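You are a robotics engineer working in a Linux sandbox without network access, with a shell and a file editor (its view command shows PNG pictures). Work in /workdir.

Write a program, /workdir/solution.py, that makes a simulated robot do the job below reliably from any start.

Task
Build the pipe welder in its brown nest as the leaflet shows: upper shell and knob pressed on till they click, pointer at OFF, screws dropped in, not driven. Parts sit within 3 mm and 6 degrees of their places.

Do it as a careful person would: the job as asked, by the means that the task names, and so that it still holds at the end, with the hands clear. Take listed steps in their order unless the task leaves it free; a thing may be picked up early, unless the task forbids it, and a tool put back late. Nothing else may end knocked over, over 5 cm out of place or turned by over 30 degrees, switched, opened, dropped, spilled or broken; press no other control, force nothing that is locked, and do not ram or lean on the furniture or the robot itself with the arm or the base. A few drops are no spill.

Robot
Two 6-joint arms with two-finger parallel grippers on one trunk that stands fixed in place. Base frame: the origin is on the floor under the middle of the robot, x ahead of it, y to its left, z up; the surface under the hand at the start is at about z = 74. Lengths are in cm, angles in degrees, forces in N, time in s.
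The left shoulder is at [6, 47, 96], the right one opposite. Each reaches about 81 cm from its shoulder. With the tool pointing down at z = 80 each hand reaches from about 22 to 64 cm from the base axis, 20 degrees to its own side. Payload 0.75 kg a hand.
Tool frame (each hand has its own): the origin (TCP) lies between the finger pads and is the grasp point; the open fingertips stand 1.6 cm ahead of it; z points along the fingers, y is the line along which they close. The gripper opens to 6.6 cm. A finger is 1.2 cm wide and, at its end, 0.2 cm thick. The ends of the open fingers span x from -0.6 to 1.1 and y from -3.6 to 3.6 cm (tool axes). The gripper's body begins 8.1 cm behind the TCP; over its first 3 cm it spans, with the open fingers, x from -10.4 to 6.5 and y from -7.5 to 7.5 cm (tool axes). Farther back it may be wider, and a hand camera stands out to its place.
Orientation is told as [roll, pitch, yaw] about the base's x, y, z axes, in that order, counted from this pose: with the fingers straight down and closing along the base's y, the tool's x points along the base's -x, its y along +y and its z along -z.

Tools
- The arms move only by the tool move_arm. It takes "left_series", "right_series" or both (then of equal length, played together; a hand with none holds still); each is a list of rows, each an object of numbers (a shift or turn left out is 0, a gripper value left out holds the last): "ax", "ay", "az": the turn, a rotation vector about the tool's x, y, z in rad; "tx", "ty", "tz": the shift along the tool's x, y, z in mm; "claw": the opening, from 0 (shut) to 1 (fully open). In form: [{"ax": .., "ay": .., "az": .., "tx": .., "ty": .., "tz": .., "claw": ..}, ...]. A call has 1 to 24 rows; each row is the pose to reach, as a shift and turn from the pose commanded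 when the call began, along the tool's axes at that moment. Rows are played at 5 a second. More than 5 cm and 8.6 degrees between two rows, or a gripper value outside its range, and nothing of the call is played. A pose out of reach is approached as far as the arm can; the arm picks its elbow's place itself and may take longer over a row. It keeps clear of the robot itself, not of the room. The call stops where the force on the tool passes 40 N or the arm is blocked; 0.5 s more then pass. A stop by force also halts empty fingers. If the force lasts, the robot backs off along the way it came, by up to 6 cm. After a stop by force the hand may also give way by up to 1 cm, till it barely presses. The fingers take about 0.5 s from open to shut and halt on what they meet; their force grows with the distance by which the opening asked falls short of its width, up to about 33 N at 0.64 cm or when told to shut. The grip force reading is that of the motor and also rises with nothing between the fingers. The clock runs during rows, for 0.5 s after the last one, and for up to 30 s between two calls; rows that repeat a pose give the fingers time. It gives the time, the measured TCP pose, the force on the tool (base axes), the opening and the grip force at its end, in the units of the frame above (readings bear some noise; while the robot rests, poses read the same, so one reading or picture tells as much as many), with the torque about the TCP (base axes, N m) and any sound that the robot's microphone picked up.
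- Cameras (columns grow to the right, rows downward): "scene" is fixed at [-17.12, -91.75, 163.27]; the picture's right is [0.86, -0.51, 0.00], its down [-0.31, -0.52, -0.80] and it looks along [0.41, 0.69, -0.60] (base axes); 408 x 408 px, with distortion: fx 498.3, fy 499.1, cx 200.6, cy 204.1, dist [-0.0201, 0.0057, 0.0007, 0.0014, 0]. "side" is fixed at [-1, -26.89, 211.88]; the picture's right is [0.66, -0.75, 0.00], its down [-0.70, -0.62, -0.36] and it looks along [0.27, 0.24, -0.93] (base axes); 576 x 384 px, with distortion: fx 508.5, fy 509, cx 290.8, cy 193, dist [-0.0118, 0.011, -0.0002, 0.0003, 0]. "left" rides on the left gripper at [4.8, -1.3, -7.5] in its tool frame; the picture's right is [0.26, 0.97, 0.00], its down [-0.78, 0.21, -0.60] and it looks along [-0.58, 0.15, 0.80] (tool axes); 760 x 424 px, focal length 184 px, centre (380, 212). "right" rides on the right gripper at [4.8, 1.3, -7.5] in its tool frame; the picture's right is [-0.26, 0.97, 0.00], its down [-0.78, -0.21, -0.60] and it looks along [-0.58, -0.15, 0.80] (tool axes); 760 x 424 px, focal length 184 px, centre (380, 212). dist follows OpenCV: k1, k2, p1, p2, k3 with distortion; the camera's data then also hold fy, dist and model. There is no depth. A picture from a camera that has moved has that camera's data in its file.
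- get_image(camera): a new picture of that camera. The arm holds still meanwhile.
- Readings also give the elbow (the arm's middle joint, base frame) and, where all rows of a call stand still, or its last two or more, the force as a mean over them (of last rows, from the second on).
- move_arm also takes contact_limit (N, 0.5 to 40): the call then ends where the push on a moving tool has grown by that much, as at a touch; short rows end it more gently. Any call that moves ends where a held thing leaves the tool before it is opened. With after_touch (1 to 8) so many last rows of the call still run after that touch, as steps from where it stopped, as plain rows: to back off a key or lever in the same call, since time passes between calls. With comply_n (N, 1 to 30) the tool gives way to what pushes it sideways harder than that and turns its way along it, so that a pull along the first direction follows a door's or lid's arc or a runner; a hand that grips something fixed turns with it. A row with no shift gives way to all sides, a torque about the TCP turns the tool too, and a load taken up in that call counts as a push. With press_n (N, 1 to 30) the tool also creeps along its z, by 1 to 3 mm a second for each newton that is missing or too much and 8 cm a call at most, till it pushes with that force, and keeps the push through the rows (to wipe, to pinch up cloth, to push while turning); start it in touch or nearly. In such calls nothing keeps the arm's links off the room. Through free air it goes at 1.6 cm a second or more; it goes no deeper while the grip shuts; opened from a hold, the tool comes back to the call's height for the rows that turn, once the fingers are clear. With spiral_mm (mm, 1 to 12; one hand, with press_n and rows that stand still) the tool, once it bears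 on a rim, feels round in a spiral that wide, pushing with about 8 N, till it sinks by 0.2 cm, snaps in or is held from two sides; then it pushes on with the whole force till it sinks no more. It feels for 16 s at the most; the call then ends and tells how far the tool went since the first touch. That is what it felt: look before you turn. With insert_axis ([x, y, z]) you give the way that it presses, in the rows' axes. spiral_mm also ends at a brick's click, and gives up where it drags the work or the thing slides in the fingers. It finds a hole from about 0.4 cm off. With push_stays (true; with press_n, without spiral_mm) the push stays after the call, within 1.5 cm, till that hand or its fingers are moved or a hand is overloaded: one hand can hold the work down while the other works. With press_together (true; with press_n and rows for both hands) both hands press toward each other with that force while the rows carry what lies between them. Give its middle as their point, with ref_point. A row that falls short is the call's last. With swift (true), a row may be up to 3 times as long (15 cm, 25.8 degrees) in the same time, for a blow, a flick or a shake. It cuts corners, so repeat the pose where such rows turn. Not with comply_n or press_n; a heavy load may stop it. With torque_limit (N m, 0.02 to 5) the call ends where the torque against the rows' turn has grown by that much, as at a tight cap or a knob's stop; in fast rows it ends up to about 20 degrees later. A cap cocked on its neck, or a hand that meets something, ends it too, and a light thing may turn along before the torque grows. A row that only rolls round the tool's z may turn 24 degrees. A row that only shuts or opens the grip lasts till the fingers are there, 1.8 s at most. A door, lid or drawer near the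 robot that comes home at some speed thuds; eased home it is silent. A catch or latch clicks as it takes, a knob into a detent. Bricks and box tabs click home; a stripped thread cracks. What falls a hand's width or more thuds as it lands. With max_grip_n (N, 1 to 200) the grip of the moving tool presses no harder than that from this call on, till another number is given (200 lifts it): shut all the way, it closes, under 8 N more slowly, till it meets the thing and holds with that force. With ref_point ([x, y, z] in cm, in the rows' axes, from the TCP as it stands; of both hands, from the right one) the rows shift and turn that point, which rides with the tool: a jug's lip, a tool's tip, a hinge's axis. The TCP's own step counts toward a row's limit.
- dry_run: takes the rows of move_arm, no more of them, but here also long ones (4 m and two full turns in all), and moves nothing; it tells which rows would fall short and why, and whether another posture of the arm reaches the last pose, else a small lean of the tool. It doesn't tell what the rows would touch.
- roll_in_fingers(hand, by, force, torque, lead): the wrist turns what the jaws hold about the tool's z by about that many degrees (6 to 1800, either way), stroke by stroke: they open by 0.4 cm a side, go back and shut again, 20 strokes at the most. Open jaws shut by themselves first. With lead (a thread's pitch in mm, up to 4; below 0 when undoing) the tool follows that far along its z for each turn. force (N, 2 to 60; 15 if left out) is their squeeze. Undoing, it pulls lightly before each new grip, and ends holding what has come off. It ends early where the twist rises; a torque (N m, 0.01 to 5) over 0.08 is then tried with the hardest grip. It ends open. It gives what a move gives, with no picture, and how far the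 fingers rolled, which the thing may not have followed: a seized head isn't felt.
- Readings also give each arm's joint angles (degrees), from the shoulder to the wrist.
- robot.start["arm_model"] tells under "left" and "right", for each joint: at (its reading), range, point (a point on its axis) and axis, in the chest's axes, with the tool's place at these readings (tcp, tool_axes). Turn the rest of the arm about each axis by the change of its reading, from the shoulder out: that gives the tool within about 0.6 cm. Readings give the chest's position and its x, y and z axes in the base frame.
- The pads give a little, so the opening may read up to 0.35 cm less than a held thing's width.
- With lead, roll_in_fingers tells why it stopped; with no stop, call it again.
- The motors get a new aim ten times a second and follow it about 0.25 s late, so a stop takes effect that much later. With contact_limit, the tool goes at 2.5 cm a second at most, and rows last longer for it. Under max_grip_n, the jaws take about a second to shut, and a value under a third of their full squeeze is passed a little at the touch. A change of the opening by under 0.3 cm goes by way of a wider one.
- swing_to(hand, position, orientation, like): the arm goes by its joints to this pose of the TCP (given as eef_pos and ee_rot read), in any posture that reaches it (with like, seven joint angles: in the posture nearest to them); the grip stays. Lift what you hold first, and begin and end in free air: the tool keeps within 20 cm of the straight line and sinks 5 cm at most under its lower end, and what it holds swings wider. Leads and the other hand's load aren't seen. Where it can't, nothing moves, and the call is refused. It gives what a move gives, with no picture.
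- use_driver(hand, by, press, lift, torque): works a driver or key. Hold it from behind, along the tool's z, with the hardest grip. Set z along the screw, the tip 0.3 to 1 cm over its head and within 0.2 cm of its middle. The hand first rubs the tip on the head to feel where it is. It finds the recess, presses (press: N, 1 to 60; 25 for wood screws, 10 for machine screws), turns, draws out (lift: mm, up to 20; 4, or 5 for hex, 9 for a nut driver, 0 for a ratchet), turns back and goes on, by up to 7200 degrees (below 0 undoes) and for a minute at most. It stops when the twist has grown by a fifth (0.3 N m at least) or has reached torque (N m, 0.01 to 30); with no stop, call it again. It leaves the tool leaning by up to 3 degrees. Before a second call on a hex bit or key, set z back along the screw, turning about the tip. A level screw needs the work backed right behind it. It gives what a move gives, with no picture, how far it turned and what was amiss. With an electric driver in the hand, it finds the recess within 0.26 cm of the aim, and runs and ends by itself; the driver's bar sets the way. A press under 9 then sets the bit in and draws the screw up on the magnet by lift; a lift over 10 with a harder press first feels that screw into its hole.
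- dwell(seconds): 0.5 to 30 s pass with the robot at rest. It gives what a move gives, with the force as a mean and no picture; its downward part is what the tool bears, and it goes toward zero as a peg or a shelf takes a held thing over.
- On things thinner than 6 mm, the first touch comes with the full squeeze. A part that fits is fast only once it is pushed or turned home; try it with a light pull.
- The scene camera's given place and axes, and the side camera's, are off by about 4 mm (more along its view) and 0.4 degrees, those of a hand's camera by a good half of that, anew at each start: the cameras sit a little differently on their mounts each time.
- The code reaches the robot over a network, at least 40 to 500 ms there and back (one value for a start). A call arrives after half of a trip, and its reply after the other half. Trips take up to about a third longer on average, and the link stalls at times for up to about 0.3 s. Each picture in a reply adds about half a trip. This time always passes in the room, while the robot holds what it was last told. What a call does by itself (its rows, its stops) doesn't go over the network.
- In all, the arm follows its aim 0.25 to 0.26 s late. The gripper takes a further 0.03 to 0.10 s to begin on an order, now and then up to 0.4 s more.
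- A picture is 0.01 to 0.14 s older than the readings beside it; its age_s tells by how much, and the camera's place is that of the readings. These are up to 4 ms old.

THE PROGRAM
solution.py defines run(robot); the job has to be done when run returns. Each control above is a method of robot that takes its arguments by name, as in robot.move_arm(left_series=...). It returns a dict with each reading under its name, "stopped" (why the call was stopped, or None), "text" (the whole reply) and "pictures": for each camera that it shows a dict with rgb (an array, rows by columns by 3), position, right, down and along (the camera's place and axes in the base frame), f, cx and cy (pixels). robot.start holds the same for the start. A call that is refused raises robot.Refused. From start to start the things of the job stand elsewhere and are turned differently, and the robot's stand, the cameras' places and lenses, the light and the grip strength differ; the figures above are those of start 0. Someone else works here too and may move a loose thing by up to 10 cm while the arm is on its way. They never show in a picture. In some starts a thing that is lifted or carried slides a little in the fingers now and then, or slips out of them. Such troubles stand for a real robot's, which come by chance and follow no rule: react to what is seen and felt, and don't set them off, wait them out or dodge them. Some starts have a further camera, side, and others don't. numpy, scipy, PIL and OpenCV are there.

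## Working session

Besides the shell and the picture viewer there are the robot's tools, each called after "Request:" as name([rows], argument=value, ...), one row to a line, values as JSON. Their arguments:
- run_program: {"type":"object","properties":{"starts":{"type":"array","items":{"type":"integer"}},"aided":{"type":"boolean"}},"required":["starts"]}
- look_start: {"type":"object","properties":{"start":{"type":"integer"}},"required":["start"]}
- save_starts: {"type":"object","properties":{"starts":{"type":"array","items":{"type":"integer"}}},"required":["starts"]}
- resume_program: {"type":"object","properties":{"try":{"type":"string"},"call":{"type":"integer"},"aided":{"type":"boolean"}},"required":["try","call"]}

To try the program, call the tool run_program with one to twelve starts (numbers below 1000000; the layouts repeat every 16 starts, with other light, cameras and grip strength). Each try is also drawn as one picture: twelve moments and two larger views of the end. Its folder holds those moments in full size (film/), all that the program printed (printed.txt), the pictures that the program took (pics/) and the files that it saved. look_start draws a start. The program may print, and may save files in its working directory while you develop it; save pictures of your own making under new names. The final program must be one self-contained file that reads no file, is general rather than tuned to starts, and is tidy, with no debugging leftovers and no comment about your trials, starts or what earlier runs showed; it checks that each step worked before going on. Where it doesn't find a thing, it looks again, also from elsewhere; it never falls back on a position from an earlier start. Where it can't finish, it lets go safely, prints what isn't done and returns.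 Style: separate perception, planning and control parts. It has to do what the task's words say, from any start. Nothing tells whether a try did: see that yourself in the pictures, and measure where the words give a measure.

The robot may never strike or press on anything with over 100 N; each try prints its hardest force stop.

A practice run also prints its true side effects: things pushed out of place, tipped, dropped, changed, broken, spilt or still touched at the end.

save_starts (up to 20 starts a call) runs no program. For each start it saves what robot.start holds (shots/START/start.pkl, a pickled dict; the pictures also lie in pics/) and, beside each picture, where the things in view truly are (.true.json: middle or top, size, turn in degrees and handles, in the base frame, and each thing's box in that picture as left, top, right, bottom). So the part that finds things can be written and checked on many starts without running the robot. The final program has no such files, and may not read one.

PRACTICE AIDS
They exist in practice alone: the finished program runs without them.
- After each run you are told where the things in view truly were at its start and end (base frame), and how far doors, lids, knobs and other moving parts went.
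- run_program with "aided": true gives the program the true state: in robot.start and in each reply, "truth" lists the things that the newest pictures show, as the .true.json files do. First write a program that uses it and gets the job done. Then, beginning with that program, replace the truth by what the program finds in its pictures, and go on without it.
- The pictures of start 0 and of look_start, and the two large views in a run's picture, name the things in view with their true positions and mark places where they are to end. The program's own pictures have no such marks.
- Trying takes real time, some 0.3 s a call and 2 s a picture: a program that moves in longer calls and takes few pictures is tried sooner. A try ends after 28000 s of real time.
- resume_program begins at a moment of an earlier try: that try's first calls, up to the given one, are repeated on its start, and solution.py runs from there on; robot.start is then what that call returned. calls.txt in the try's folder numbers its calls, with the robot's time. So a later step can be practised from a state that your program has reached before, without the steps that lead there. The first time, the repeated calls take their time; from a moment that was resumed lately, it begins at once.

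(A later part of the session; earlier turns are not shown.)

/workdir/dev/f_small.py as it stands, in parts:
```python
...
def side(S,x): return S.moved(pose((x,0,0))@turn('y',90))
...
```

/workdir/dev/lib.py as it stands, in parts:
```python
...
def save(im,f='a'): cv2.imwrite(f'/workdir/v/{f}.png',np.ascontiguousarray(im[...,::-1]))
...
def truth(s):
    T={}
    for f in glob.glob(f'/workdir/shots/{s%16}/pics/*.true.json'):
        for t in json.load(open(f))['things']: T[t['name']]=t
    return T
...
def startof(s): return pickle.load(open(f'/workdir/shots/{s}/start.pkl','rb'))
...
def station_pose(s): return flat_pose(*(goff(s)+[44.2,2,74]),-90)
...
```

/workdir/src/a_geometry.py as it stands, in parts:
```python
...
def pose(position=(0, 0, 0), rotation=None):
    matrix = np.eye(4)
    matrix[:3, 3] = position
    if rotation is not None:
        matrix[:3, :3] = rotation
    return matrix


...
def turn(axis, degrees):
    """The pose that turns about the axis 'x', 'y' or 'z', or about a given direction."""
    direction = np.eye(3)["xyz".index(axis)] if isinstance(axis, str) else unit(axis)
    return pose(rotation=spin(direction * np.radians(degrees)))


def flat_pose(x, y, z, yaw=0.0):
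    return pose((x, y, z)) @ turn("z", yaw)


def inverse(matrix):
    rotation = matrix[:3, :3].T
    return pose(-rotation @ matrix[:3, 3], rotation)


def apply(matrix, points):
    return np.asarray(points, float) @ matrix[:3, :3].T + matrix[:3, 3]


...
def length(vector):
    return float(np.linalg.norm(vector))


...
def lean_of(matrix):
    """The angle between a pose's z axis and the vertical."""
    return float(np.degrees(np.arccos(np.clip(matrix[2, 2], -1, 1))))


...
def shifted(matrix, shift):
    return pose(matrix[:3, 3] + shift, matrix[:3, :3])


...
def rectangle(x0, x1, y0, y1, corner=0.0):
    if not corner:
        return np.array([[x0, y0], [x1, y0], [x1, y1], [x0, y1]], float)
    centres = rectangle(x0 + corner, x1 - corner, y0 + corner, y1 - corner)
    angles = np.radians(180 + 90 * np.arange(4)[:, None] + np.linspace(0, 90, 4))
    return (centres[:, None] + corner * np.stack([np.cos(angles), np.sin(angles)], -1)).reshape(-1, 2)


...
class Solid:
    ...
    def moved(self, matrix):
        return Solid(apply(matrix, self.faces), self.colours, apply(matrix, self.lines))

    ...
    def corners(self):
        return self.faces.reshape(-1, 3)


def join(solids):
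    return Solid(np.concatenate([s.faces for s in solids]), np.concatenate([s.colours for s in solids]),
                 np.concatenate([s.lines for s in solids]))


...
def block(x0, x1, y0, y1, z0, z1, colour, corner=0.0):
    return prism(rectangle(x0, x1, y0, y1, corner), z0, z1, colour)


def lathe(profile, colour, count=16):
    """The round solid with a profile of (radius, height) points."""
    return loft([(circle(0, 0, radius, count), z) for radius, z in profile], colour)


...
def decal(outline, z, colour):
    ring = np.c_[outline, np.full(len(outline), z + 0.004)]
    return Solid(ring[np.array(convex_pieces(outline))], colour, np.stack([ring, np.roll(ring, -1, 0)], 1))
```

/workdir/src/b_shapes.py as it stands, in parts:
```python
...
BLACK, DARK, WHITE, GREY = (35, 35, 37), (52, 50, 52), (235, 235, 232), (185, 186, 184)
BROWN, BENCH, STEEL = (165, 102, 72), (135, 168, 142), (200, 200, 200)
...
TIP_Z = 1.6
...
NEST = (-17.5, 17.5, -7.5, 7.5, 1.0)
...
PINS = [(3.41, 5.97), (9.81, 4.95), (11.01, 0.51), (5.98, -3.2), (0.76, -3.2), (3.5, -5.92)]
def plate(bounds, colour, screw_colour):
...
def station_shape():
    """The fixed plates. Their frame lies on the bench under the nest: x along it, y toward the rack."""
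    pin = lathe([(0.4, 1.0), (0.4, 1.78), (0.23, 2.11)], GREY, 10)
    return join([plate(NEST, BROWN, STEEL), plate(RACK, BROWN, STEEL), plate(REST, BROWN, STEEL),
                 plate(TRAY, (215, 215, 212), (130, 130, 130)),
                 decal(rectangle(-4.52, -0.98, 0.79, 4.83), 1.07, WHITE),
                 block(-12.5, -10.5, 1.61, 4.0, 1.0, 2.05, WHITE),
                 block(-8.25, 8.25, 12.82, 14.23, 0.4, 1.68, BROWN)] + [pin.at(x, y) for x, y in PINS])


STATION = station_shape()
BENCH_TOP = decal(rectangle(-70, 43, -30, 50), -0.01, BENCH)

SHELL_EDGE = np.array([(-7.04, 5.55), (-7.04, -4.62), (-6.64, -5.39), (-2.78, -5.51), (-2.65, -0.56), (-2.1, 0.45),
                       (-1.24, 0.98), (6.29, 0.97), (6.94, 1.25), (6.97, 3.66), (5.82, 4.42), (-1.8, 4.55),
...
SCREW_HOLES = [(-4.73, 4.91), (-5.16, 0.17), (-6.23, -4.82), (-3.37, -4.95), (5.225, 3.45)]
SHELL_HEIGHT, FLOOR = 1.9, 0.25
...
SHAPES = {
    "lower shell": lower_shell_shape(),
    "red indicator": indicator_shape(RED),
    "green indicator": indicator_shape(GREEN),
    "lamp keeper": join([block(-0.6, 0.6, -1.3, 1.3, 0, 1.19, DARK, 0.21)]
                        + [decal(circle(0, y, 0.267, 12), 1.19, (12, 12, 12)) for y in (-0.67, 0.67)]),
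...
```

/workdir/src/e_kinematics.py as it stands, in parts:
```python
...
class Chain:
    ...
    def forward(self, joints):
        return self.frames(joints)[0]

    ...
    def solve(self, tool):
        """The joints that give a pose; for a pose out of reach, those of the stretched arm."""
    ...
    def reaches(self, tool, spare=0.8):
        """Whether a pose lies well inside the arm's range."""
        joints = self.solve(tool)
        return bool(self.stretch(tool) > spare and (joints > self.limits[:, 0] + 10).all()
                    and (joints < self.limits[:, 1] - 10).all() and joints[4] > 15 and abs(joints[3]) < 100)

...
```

View /workdir/v/a.png

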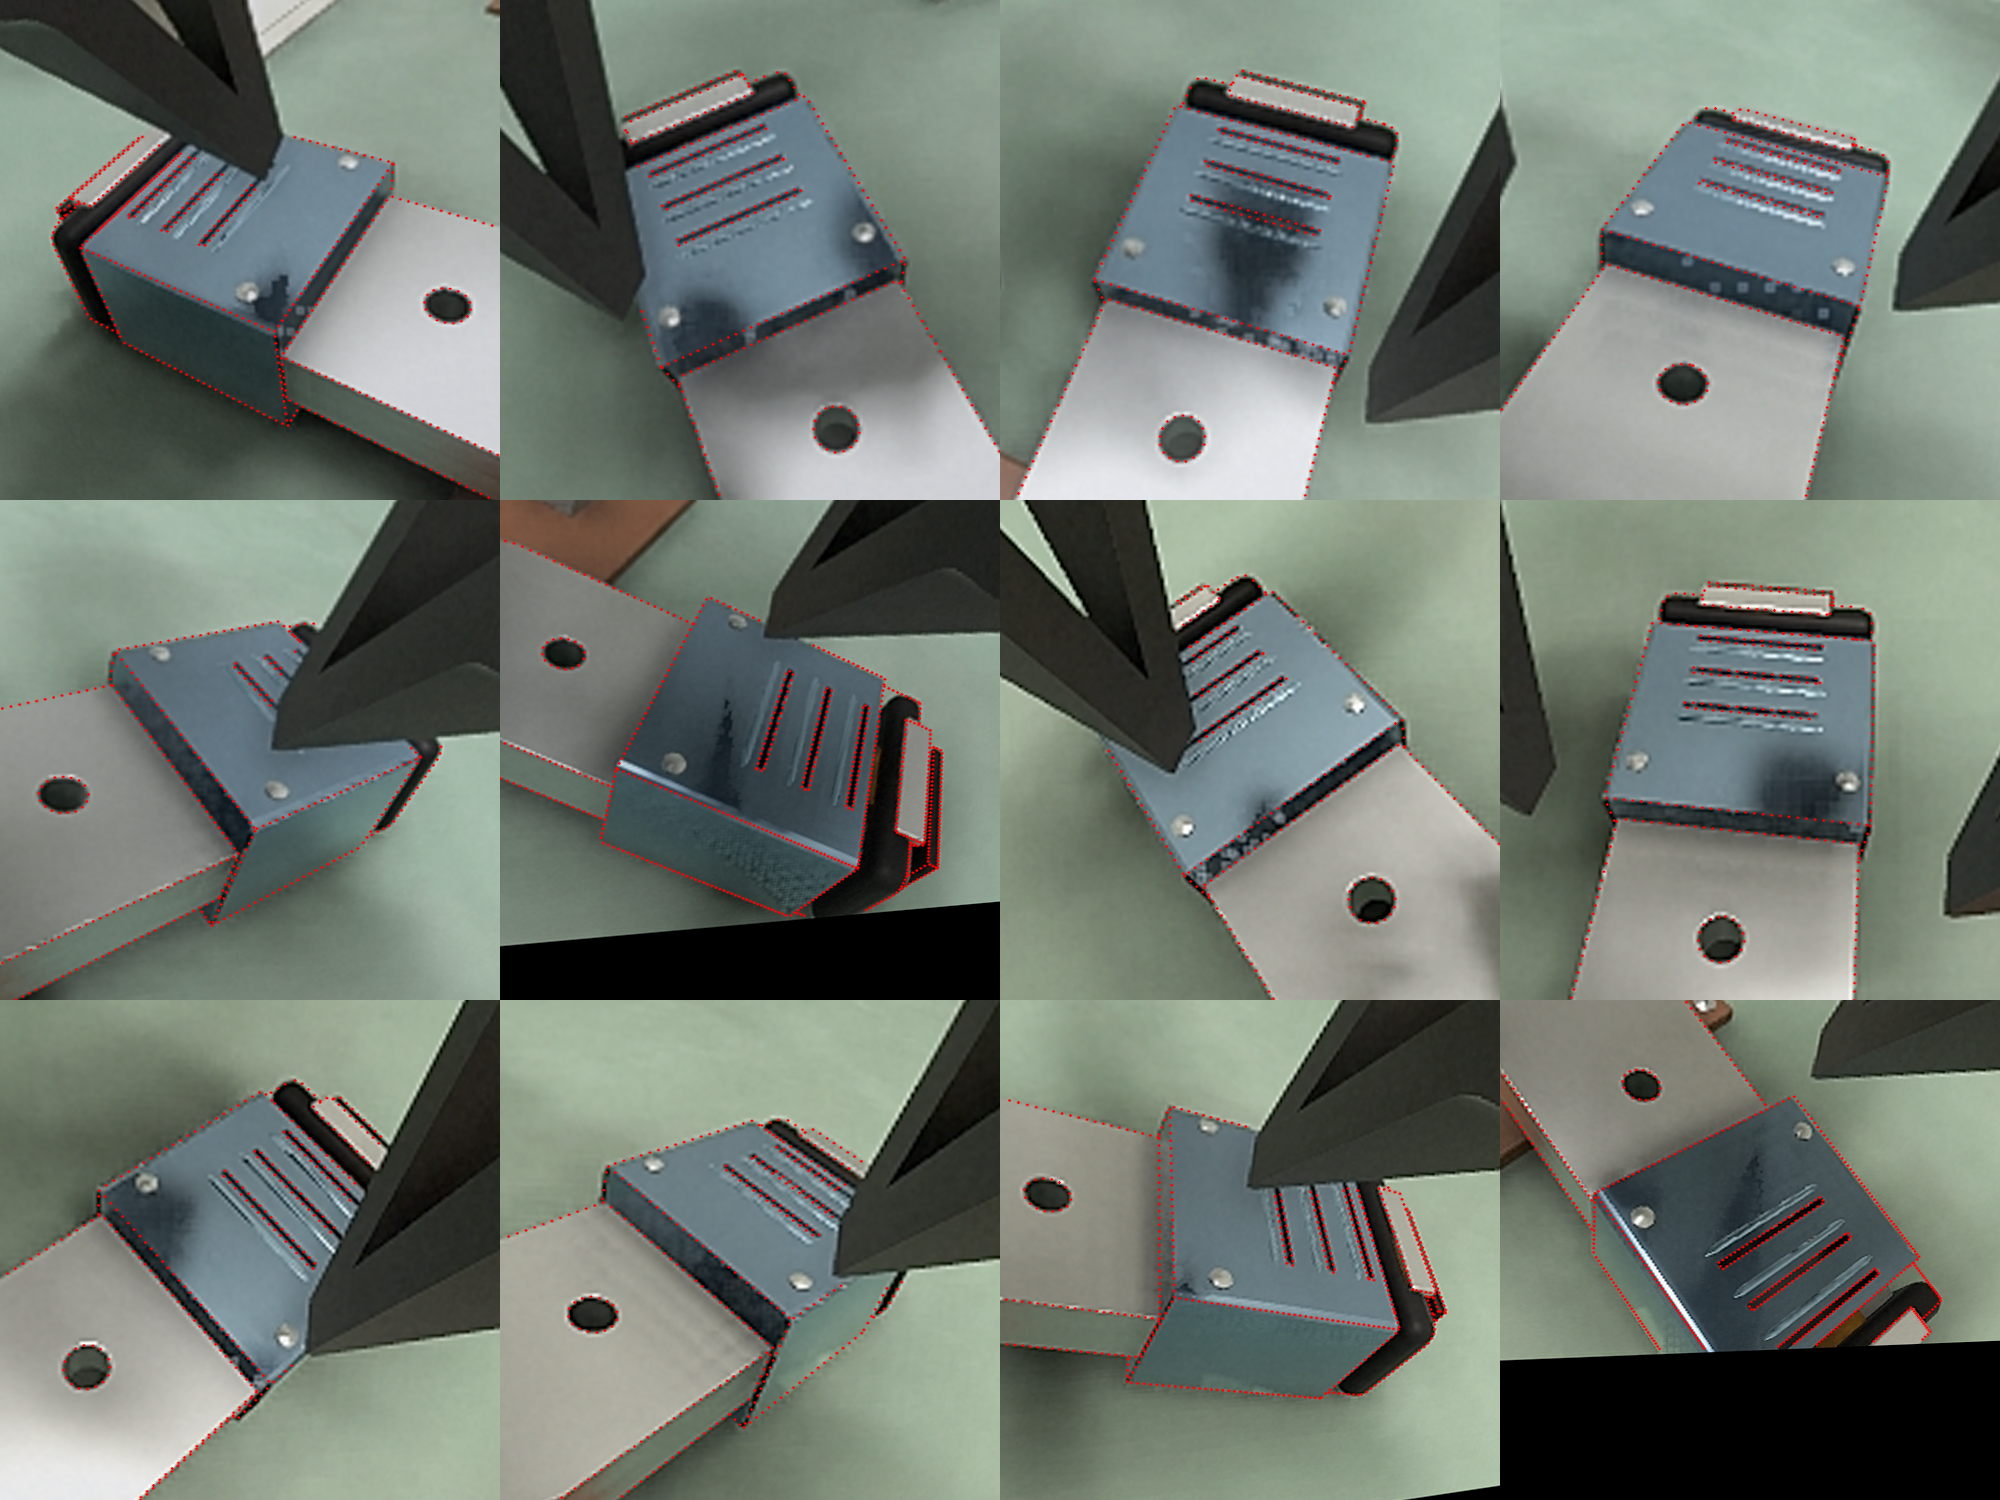

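```bash
cd /workdir/dev; python - <<'E'
from lib import *
for s in range(16):
    T=truth(s); S=inverse(station_pose(s)); l=T.get('leaflet')
    if l: print(s,apply(S,l['centre']).round(1),l['yaw'],[k for k in T if k not in SHAPES and k not in('leaflet','shell screw')])
ims=[startof(s)['pictures']['scene']['rgb'] for s in (1,4,8,12)]
save(np.hstack([cv2.resize(i[40:340,60:360],None,fx=1.6,fy=1.6,interpolation=cv2.INTER_CUBIC) for i in ims]))
E
```

```text
0 [-5.3 30.5 13.3] -87.0 []
1 [-1.8 33.4 13.3] -89.0 ['black test plug']
3 [-1.5 32.9 13.3] -86.0 []
5 [-2.9 30.5 13.3] -83.0 []
6 [-0.1 31.4 13.3] -89.0 ['black test plug']
8 [-8.  30.4 13.3] -80.0 ['black test plug']
11 [ 0.4 33.2 13.3] -102.0 ['black test plug']
14 [-3.3 31.9 13.3] -97.0 []
```

View /workdir/v/a.png

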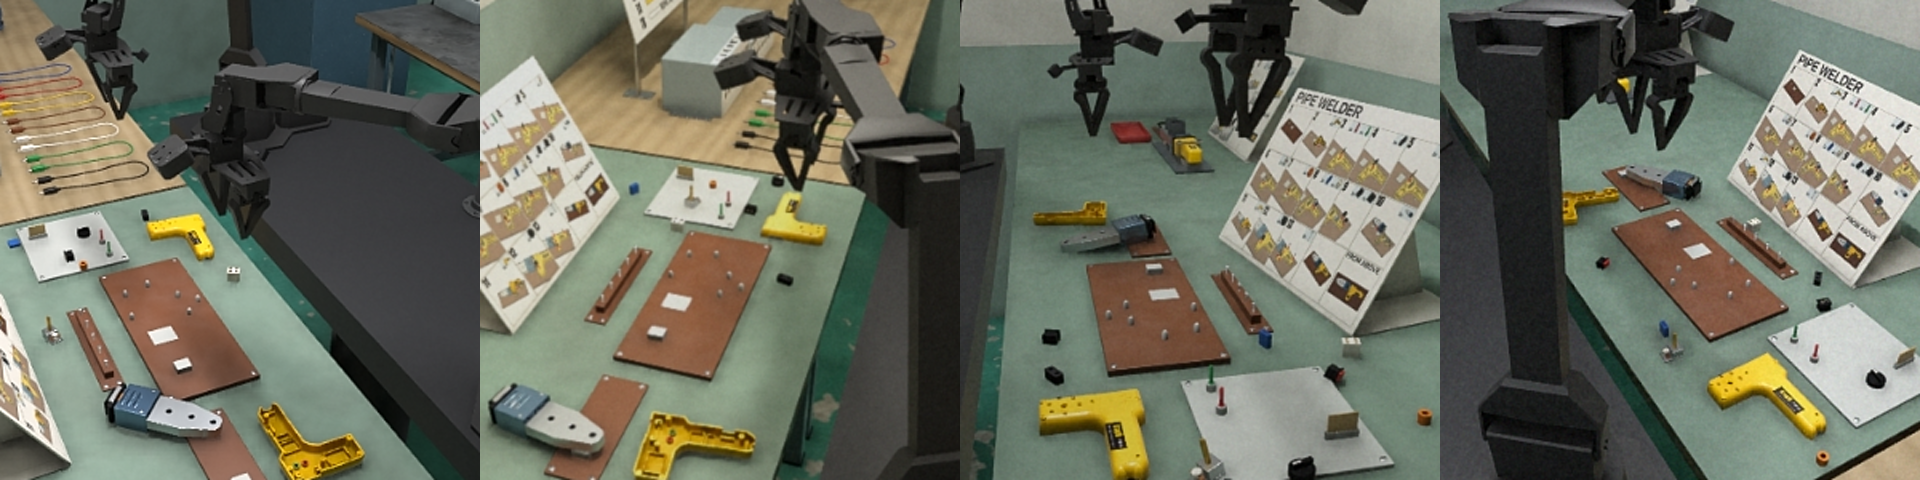

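```bash
cd /workdir; python - <<'E'
s=open('/workdir/src/b_shapes.py').read()
s=s.replace('''                 block(-8.25, 8.25, 12.82, 14.23, 0.4, 1.68, BROWN)] + [pin.at(x, y) for x, y in PINS])''','''                 block(-8.25, 8.25, 12.82, 14.23, 0.4, 1.68, BROWN),
                 block(34.75, 35.25, 12.44, 15.96, 0.6, 1.36, (170, 170, 170))]
                + [pin.at(x, y) for x, y in PINS] + [holder.at(x, 3.5) for x in (23.6, 28.2)])''')
s=s.replace('''GREY, 10)
    return join([plate(NEST''','''GREY, 10)
    holder = lathe([(0.6, 0.6), (0.6, 1.5)], (205, 205, 202), 12)
    return join([plate(NEST''')
s+='''

class Kind:
    """What the leaflet says of a part, and how it can be held.

    seat: its place in the lower shell's frame. entry: the height over the seat at which it begins to go in.
    turns: how many turns about its axis look alike. grips: the fingertips' middle, the direction in which
    they close (a yaw) and the width between them. home: its stand in the station's frame, if it has one.
    """

    def __init__(self, shape, seat, entry, turns, grips, home=None):
        self.shape, self.seat, self.entry = SHAPES[shape], flat_pose(*seat), entry
        self.turns, self.grips = turns, grips
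        self.home = None if home is None else flat_pose(*home)
        self.low, self.high = self.shape.corners().min(0), self.shape.corners().max(0)
        self.middle = (self.low + self.high) / 2
        self.radius = length(self.high - self.low) / 2

    def alike(self):
        return [turn("z", 360 * k / self.turns) for k in range(self.turns)]


ROUND = 24
SHELL_IN_NEST = flat_pose(8.245, 0.0, 1.0)
STEM_GRIP = [((0, 0, 1.85), 0, 0.42)]
KINDS = {
    "lower shell": Kind("lower shell", (0, 0, 0), 1.1, 1,
                        [((-0.2, 2.74, 1.0), 90, 3.55), ((-4.86, -1.6, 1.0), 0, 4.37)]),
    "red indicator": Kind("red indicator", (-3.92, 2.15, FLOOR), 0.55, ROUND, STEM_GRIP, (28.2, 3.5, 0.8)),
    "green indicator": Kind("green indicator", (-3.92, 3.48, FLOOR), 0.55, ROUND, STEM_GRIP, (23.6, 3.5, 0.8)),
    "lamp keeper": Kind("lamp keeper", (-3.92, 2.815, 0.98), 2.16, 2, [((0, 0, 0.45), 0, 1.2)]),
    "mica shield": Kind("mica shield", (-5.98, 2.81, FLOOR), 1.24, 2, [((0, 0, 1.9), 0, 0.19)], (35.0, 14.2, 0.6)),
    "dial thermostat": Kind("dial thermostat", (-4.955, -2.275, FLOOR), 0.84, 1, [((0, -0.59, 0.95), 0, 1.9)]),
    "shaft bush": Kind("shaft bush", (-4.955, -2.765, 1.7), 2.75, ROUND, [((0, 0, 0.45), 0, 1.4)]),
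    "terminal block": Kind("terminal block", (-0.64, 2.7, FLOOR), 0.75, 2,
                           [((0, 0, 1.05), 0, 1.58), ((0, 0, 1.5), 90, 2.18)]),
    "blue capacitor": Kind("blue capacitor", (1.2, 2.7, FLOOR), 0.75, 2,
                           [((0, 0, 1.3), 90, 1.76), ((0, 0, 1.45), 0, 0.76)]),
    "rocker switch": Kind("rocker switch", (3.355, 4.195, 1.2, 89), 0.7, 1,
                          [((-0.45, 0, 0.8), 90, 1.88), ((-0.15, 0, 0.8), 0, 1.82)]),
    "mains inlet": Kind("mains inlet", (6.515, 2.485, 1.2), 0.7, 1, [((0.01, 0, 0.6), 0, 1.48), ((-0.3, 0, 0.8), 90, 1.88)]),
    "heater unit": Kind("heater unit", (-15.035, 2.81, 0.07), 1.3, 1, [((3.0, 0, 1.7), 90, 5.38)]),
    "upper shell": Kind("upper shell", (0, 0, 1.89), 1.2, 1,
                        [((-0.3, 2.74, 0.45), 90, 3.55), ((-4.86, -1.6, 0.45), 0, 4.37)]),
    "pointer knob": Kind("pointer knob", (-4.955, -2.775, 3.85), 0.6, 1, [((0, 0, 1.1), 90, 0.56)]
                         + [((0, 0, 0.35), yaw, 2.6) for yaw in (0, 45, 90, 135)]),
}
KINDS.update({"screw %d" % (number + 1): Kind("screw", hole + (1.86,), 1.96, ROUND, [((0, 0, 2.0), 0, 0.55)],
                                              (3.5 * (number - 2), 13.52, 0.4))
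              for number, hole in enumerate(SCREW_HOLES)})
'''
open('/workdir/src/b_shapes.py','w').write(s)
E
cat > src/d_scene.py <<'E'


class Relief:
    """The height of everything on the bench, on a grid in the station's frame."""

    CELL = 0.1
    CORNER = np.array([-62.0, -32.0])
    SIZE = (1240, 760)

    def __init__(self, station, solids):
        self.to_station = inverse(station)
        self.heights = np.zeros(self.SIZE[::-1], np.float32)
        faces = apply(self.to_station, np.concatenate([solid.faces for solid in solids]))
        tops = faces[..., 2].max(1)
        cells = np.rint((faces[..., :2] - self.CORNER) / self.CELL * 8).astype(np.int32)
        for face in np.argsort(tops):
            cv2.fillConvexPoly(self.heights, cells[face], float(tops[face]), cv2.LINE_8, 3)
        self._grown = {}

    def height(self, points, margin):
        """The greatest height within a margin round each point, and the points' own heights."""
        if margin not in self._grown:
            size = 2 * int(round(margin / self.CELL)) + 1
            disc = cv2.getStructuringElement(cv2.MORPH_ELLIPSE if margin < 1 else cv2.MORPH_RECT, (size, size))
            self._grown[margin] = cv2.dilate(self.heights, disc)
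        local = apply(self.to_station, points)
        cells = np.clip(np.rint((local[:, :2] - self.CORNER) / self.CELL).astype(int), 0, np.array(self.SIZE) - 1)
        return self._grown[margin][cells[:, 1], cells[:, 0]], local[:, 2]

    def room(self, points, margin):
        """How far some points could sink before one of them met something."""
        below, own = self.height(points, margin)
        return float((own - below).min())


class Scene:
    """Where the station and the parts are, as far as that is known."""

    def __init__(self, station):
        self.station = station
        self.places = {name: station @ kind.home for name, kind in KINDS.items() if kind.home is not None}
        self.seated = []

    def shell(self):
        return self.places["lower shell"] if self.seated else self.station @ SHELL_IN_NEST

    def seat(self, name):
        return (self.station @ SHELL_IN_NEST if name == "lower shell" else self.shell()) @ KINDS[name].seat

    def middle(self, name):
        return apply(self.places[name], KINDS[name].middle)

    def solids(self, without=(), near=None, radius=12.0):
        return [KINDS[name].shape.moved(place) for name, place in self.places.items() if name not in without
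                and (near is None or length(self.middle(name) - near) < radius + KINDS[name].radius)]

    def backdrop(self, without=(), near=None, radius=6.0):
        """What may stand before or behind a part."""
        return join([(BENCH_TOP + STATION).moved(self.station)] + self.solids(without, near, radius))

    def relief(self, without=()):
        return Relief(self.station, [(STATION + LEAFLET_ROOM).moved(self.station)] + self.solids(without))
E
cat >> src/b_shapes.py <<'E'
E
python - <<'E'
s=open('/workdir/src/b_shapes.py').read()
s=s.replace('''BENCH_TOP = decal(rectangle(-70, 43, -30, 50), -0.01, BENCH)
''','''BENCH_TOP = decal(rectangle(-70, 43, -30, 50), -0.01, BENCH)
LEAFLET_ROOM = join([block(-28, 20, 19.0 + 0.34 * z, 42, z, z + 2, WHITE) for z in range(0, 27, 2)])
''')
open('/workdir/src/b_shapes.py','w').write(s)
E
cat > src/h_plan.py <<'E'
# ======================================================================================
# Planning: grasps, and ways to bring a part to its seat
# ======================================================================================


def finger_points(gap, thick=True):
    """Points on the fingers, in the tool's frame."""
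    rises = np.r_[np.arange(0, 2.5, 0.2), np.arange(2.5, 7.1, 0.75)]
    points = []
    for rise in rises:
        inner, outer = gap / 2 + 0.102 * rise, gap / 2 + 0.2 + 0.43 * min(rise, 5.6)
        xs = np.linspace(-0.13 - 0.365 * rise, 0.84 + (0.2 if rise < 5 else 0.3) * rise, 5 + int(rise))
        points += [(x, sign * y, TIP_Z - rise) for x in xs for y in (inner, outer) for sign in (-1, 1)]
    return np.array(points)


BODY_POINTS = np.array([(x, y, z) for z in (-8.1, -11.1, -15.0) for x, half in (
    (-10.4, 3.0), (-8.0, 3.0), (-5.5, 3.0), (-3.0, 7.5), (0.0, 7.5), (3.0, 7.5), (4.8, 3.5), (6.5, 3.5))
                        for y in np.linspace(-half, half, 7)])
LEANS = (0, 8, -8, 16, -16, 24, -24, 32, -32, 40, -38, 46, 52)


class Grasp:
    """A way to hold a part: hand is the tool's pose in the part's frame."""

    def __init__(self, rank, point, yaw, width, lean):
        self.rank, self.width, self.lean = rank, width, lean
        self.hand = pose(point) @ turn("z", yaw - 90) @ DOWN @ turn("y", -lean) @ pose(-TIP)


def grasps_of(kind, upright=True):
    leans = LEANS if upright else sorted(set(LEANS) | {90 * side + lean for side in (-1, 1) for lean in LEANS}, key=abs)
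    return [Grasp(rank, point, yaw + flip, width, lean)
            for rank, (point, yaw, width) in enumerate(kind.grips) for flip in (0, 180) for lean in leans]


def tool_lean(tool):
    return 180 - lean_of(tool)


class Judge:
    """Rates poses of a hand among the things on the bench. Lower is better; None means impossible."""

    def __init__(self, relief):
        self.relief = relief
        self._fingers = {}

    def fingers_room(self, tool, gap, margin):
        gap = round(gap, 1)
        if gap not in self._fingers:
            self._fingers[gap] = finger_points(gap)
        return self.relief.room(apply(tool, self._fingers[gap]), margin)

    def reach(self, arm, tool, lift):
        chain = arm.chain
        for height in (0, lift):
            joints = arm.calibration.joints(shifted(tool, height * UP))
            if not chain.reaches(chain.forward(joints), 0.7):
                return None
        stretch = chain.stretch(chain.forward(joints))
        return 4 * max(0.0, 2.5 - stretch) + 0.2 * max(0.0, abs(joints[5]) - 140) + 0.5 * max(0.0, 30 - joints[4])

    def hand(self, arm, tool, gap, lift, sink=0.0):
        """sink: how much higher than planned the hand may let go."""
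        if tool_lean(tool) > 56 or abs(tool[2, 1]) > 0.45:
            return None
        cost = self.reach(arm, tool, lift)
        if cost is None or self.relief.room(apply(tool, BODY_POINTS), 0.6) < 0.3:
            return None
        for margin, penalty in ((0.4, 0), (0.2, 4), (0.1, 10), (0.0, 25)):
            if self.fingers_room(tool, gap, margin) + sink > 0.02:
                return cost + penalty + 40 * abs(tool[2, 1])
        return None

    def best(self, arm, grasp, places, gap, lift, lean_cost, sink=0.0):
        """The cost and the best of some poses of a part that look alike."""
        rated = []
        for place in places:
            tool = place @ grasp.hand
            cost = self.hand(arm, tool, gap, lift, sink)
            if cost is not None:
                spun = abs(arm.chain.solve(tool)[5])
                rated.append((cost + lean_cost * tool_lean(tool) + 0.01 * spun, place))
        return min(rated, key=lambda item: item[0]) if rated else (None, None)


class Move:
    """One pick and place: the arm, the grasp, and the part's pose before and after."""

    def __init__(self, cost, arm, grasp, start, goal, to_seat):
        self.cost, self.arm, self.grasp, self.start, self.goal, self.to_seat = cost, arm, grasp, start, goal, to_seat


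OPENING, LETTING_GO = 0.9, 0.36


class Planner:
    """Finds the next move for a part: straight to its seat, or to a free spot from which that is easier."""

    def __init__(self, scene, arms, name):
        self.scene, self.arms, self.name, self.kind = scene, arms, name, KINDS[name]
        self.judge = Judge(scene.relief(without=[name]))
        self.place = scene.places[name]
        self.grasps = grasps_of(self.kind, lean_of(self.place) < 45)
        seats = [scene.seat(name) @ twist for twist in self.kind.alike()]
        self.endings = {}
        for arm, grasp in itertools.product(arms, self.grasps):
            cost, goal = self.judge.best(arm, grasp, seats, grasp.width + LETTING_GO, self.kind.entry + 1.5, 0.6,
                                         min(0.3, self.kind.entry / 2))
            if cost is not None:
                self.endings[arm, grasp] = cost + 3 * grasp.rank, goal

    def pick(self, arm, grasp, place):
        return self.judge.best(arm, grasp, [place @ twist for twist in self.kind.alike()],
                               min(grasp.width + OPENING, FULL_GAP), 3.0, 0.2)

    def direct(self, place):
        best = None
        for (arm, grasp), (ending, goal) in sorted(self.endings.items(), key=lambda item: item[1][0]):
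            if best is not None and ending >= best.cost:
                break
            cost, start = self.pick(arm, grasp, place)
            if cost is not None and (best is None or cost + ending < best.cost):
                best = Move(cost + ending, arm, grasp, start, goal, True)
        return best

    def free_spots(self):
        """Upright poses on the bare bench, with room round them; those nearest to the part come first."""
        kind, big = self.kind, self.kind.radius > 4
        faces = kind.shape.faces
        body = np.concatenate([faces.reshape(-1, 3), faces.mean(1)] + [
            faces[:, k] + (faces[:, k - 1] - faces[:, k]) * share for k in range(4) for share in (0.25, 0.5, 0.75)])
        body = np.unique(np.round(body[:, :2] * 2) / 2, axis=0)
        body = np.c_[body, np.zeros(len(body))]
        spots = []
        for x, y, yaw in itertools.product(np.arange(-36, 39, 2.0), np.arange(-19, 12, 2.0), range(0, 360, 30)):
            spot = flat_pose(x, y, 0, yaw)
            points = apply(spot, body)
            if points[:, 1].min() > BENCH_EDGE + 1 and points[:, 0].max() < 40 and \
                    self.judge.relief.room(apply(self.scene.station, points), 0.8 if big else 2.0) > -0.05:
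                spots.append(self.scene.station @ spot)
        return sorted(spots, key=lambda spot: length(spot[:3, 3] - self.place[:3, 3]))

    def detour(self, to_beat):
        picks = []
        for arm, grasp in itertools.product(self.arms, self.grasps):
            cost, start = self.pick(arm, grasp, self.place)
            if cost is not None:
                picks.append((cost + 3 * grasp.rank, arm, grasp, start))
        picks = sorted(picks, key=lambda item: item[0])[:14]
        if not picks or not self.endings:
            return None
        best, floor = None, DETOUR + picks[0][0] + min(cost for cost, _ in self.endings.values())
        if floor >= to_beat:
            return None
        for spot in self.free_spots():
            way = 0.05 * length(spot[:3, 3] - self.place[:3, 3])
            if floor + way + 2 >= to_beat:
                break
            moves = []
            for picking, arm, grasp, start in picks:
                cost, _ = self.judge.best(arm, grasp, [spot], min(grasp.width + OPENING, FULL_GAP), 3.0, 0.2)
                if cost is not None:
                    moves.append(Move(DETOUR + way + picking + cost, arm, grasp, start, spot, False))
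            move = min(moves, key=lambda found: found.cost, default=None)
            onward = self.direct(spot) if move is not None and move.cost < to_beat else None
            if onward is not None and move.cost + onward.cost < to_beat:
                best, to_beat = move, move.cost + onward.cost
                best.cost = to_beat
        return best

    def next_move(self):
        direct = self.direct(self.place)
        return self.detour(np.inf if direct is None else direct.cost) or direct


DETOUR = 25.0
BENCH_EDGE = -22.0
E
cat >> dev/lib.py <<'E'
def true_place(t,name):
    """pose from a truth entry (tilt direction unknown -> flat)"""
    k=KINDS[name]; p=flat_pose(*t['centre'],t['yaw'])
    return p@pose([0,0,-t['size'][2]/2])
def true_scene(s):
    sc=Scene(station_pose(s)); T=truth(s)
    for n in KINDS:
        if n in T and KINDS[n].home is None: sc.places[n]=true_place(T[n],n)
    return sc
class FakeRobot:
    def __init__(s,k): s.start=startof(k)
E
cd dev; cat > t_plan.py <<'E'
from lib import *
for s in map(int,sys.argv[1:]):
    sc=true_scene(s); R=FakeRobot(s); arms=[Arm(R,h) for h in('left','right')]; o=[]; t0=time.time()
    for n in KINDS:
        if n not in sc.places: o.append(n[:6]+':?'); continue
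        t=time.time(); d=n[:4]+n[-1]*(n[0:2]=='sc')+':'
        for k in range(3):
            m=Planner(sc,arms,n).next_move()
            if m is None: d+='NONE'; break
            d+='%s%d/%d(%.0f)'%(m.arm.side[0],m.grasp.rank,m.grasp.lean,m.cost); sc.places[n]=m.goal
            if m.to_seat: break
            d+='>%s>'%apply(inverse(sc.station),m.goal[:3,3])[:2].round().astype(int)
        sc.places[n]=sc.seat(n); sc.seated.append(n); o.append(d+('[%.0fs]'%(time.time()-t) if time.time()-t>1.5 else ''))
    print(s,' '.join(o),'%.0fs'%(time.time()-t0))
E
python t_plan.py 0 1 3 4 8 12
```

```text
0 lowe:l0/0(29)>[ -4 -15]>r0/0(2)[4s] red :r0/8(6) gree:r0/16(17) lamp:r0/-16(14) mica:r0/24(20) dial:r0/16(39)>[  8 -13]>r0/0(5)[5s] shaf:r0/0(1) term:r0/8(7) blue:r0/0(11) rock:r0/0(2) main:NONE heat:l0/0(2) uppe:r0/0(3) poin:r0/0(3) scre1:l0/24(19) scre2:l0/32(26) scre3:l0/40(33) scre4:r0/40(34) scre5:r0/32(26) 16s
1 lowe:l0/0(29)>[-10 -15]>r0/0(2)[4s] red :r0/0(0) gree:r0/0(0) lamp:r0/0(1) mica:r0/0(1) dial:NONE shaf:r0/0(0) term:r0/0(1) blue:r0/0(11) rock:r1/-24(24) main:r0/0(1) heat:l0/8(7) uppe:r0/0(2) poin:r0/0(2) scre1:l0/24(19) scre2:l0/-24(26) scre3:r0/24(20) scre4:r0/16(13) scre5:r0/8(7) 11s
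3 lowe:l1/0(4) red :r0/-8(11) gree:r0/16(17) lamp:l0/0(1) mica:r0/0(29)>[ 12 -11]>l0/0(1)[7s] dial:r0/-8(12) shaf:l0/8(32) term:NONE blue:r0/0(11) rock:r0/52(51)>[  4 -11]>r0/0(1) main:r1/-8(13) heat:l0/0(2) uppe:r0/8(7) poin:r0/8(7) scre1:l0/0(2) scre2:l0/8(7) scre3:l0/16(13) scre4:l0/24(19) scre5:l0/32(26) 16s
4 lowe:l0/0(28)>[ -8 -15]>r0/0(2)[4s] red :r0/0(0) gree:r0/0(0) lamp:r0/0(1) mica:r0/8(7) dial:r0/0(6) shaf:r0/0(0) term:r0/0(1) blue:r1/24(49)[8s] rock:NONE main:r0/0(3) heat:l0/16(13) uppe:r0/0(1) poin:r0/0(0) scre1:l0/32(26) scre2:l0/40(34) scre3:r0/32(27) scre4:r0/24(20) scre5:r0/24(19) 19s
8 lowe:l0/0(28)>[-20 -15]>r0/0(1) red :r0/0(0) gree:r0/0(0) lamp:r0/0(1) mica:r0/0(0) dial:r0/0(6) shaf:r0/0(1) term:NONE blue:r1/0(14) rock:r1/-8(12) main:r0/0(1) heat:l0/0(27)>[-22 -11]>r0/0(1)[3s] uppe:r0/0(1) poin:r0/0(1) scre1:r0/16(13) scre2:r0/8(7) scre3:r0/0(2) scre4:r0/0(0) scre5:r0/0(0) 11s
12 lowe:l1/0(32)>[  2 -17]>r0/0(1)[4s] red :r0/0(0) gree:r0/0(0) lamp:r0/-24(23) mica:r0/0(0) dial:r0/0(6) shaf:r0/0(0) term:NONE blue:r0/0(11) rock:r0/0(2) main:r1/0(5) heat:l0/0(34)>[-18 -11]>r0/8(7)[4s] uppe:r0/0(1) poin:r0/0(1) scre1:r0/40(33) scre2:r0/32(27) scre3:r0/24(20) scre4:r0/16(13) scre5:r0/-8(12) 15s
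```

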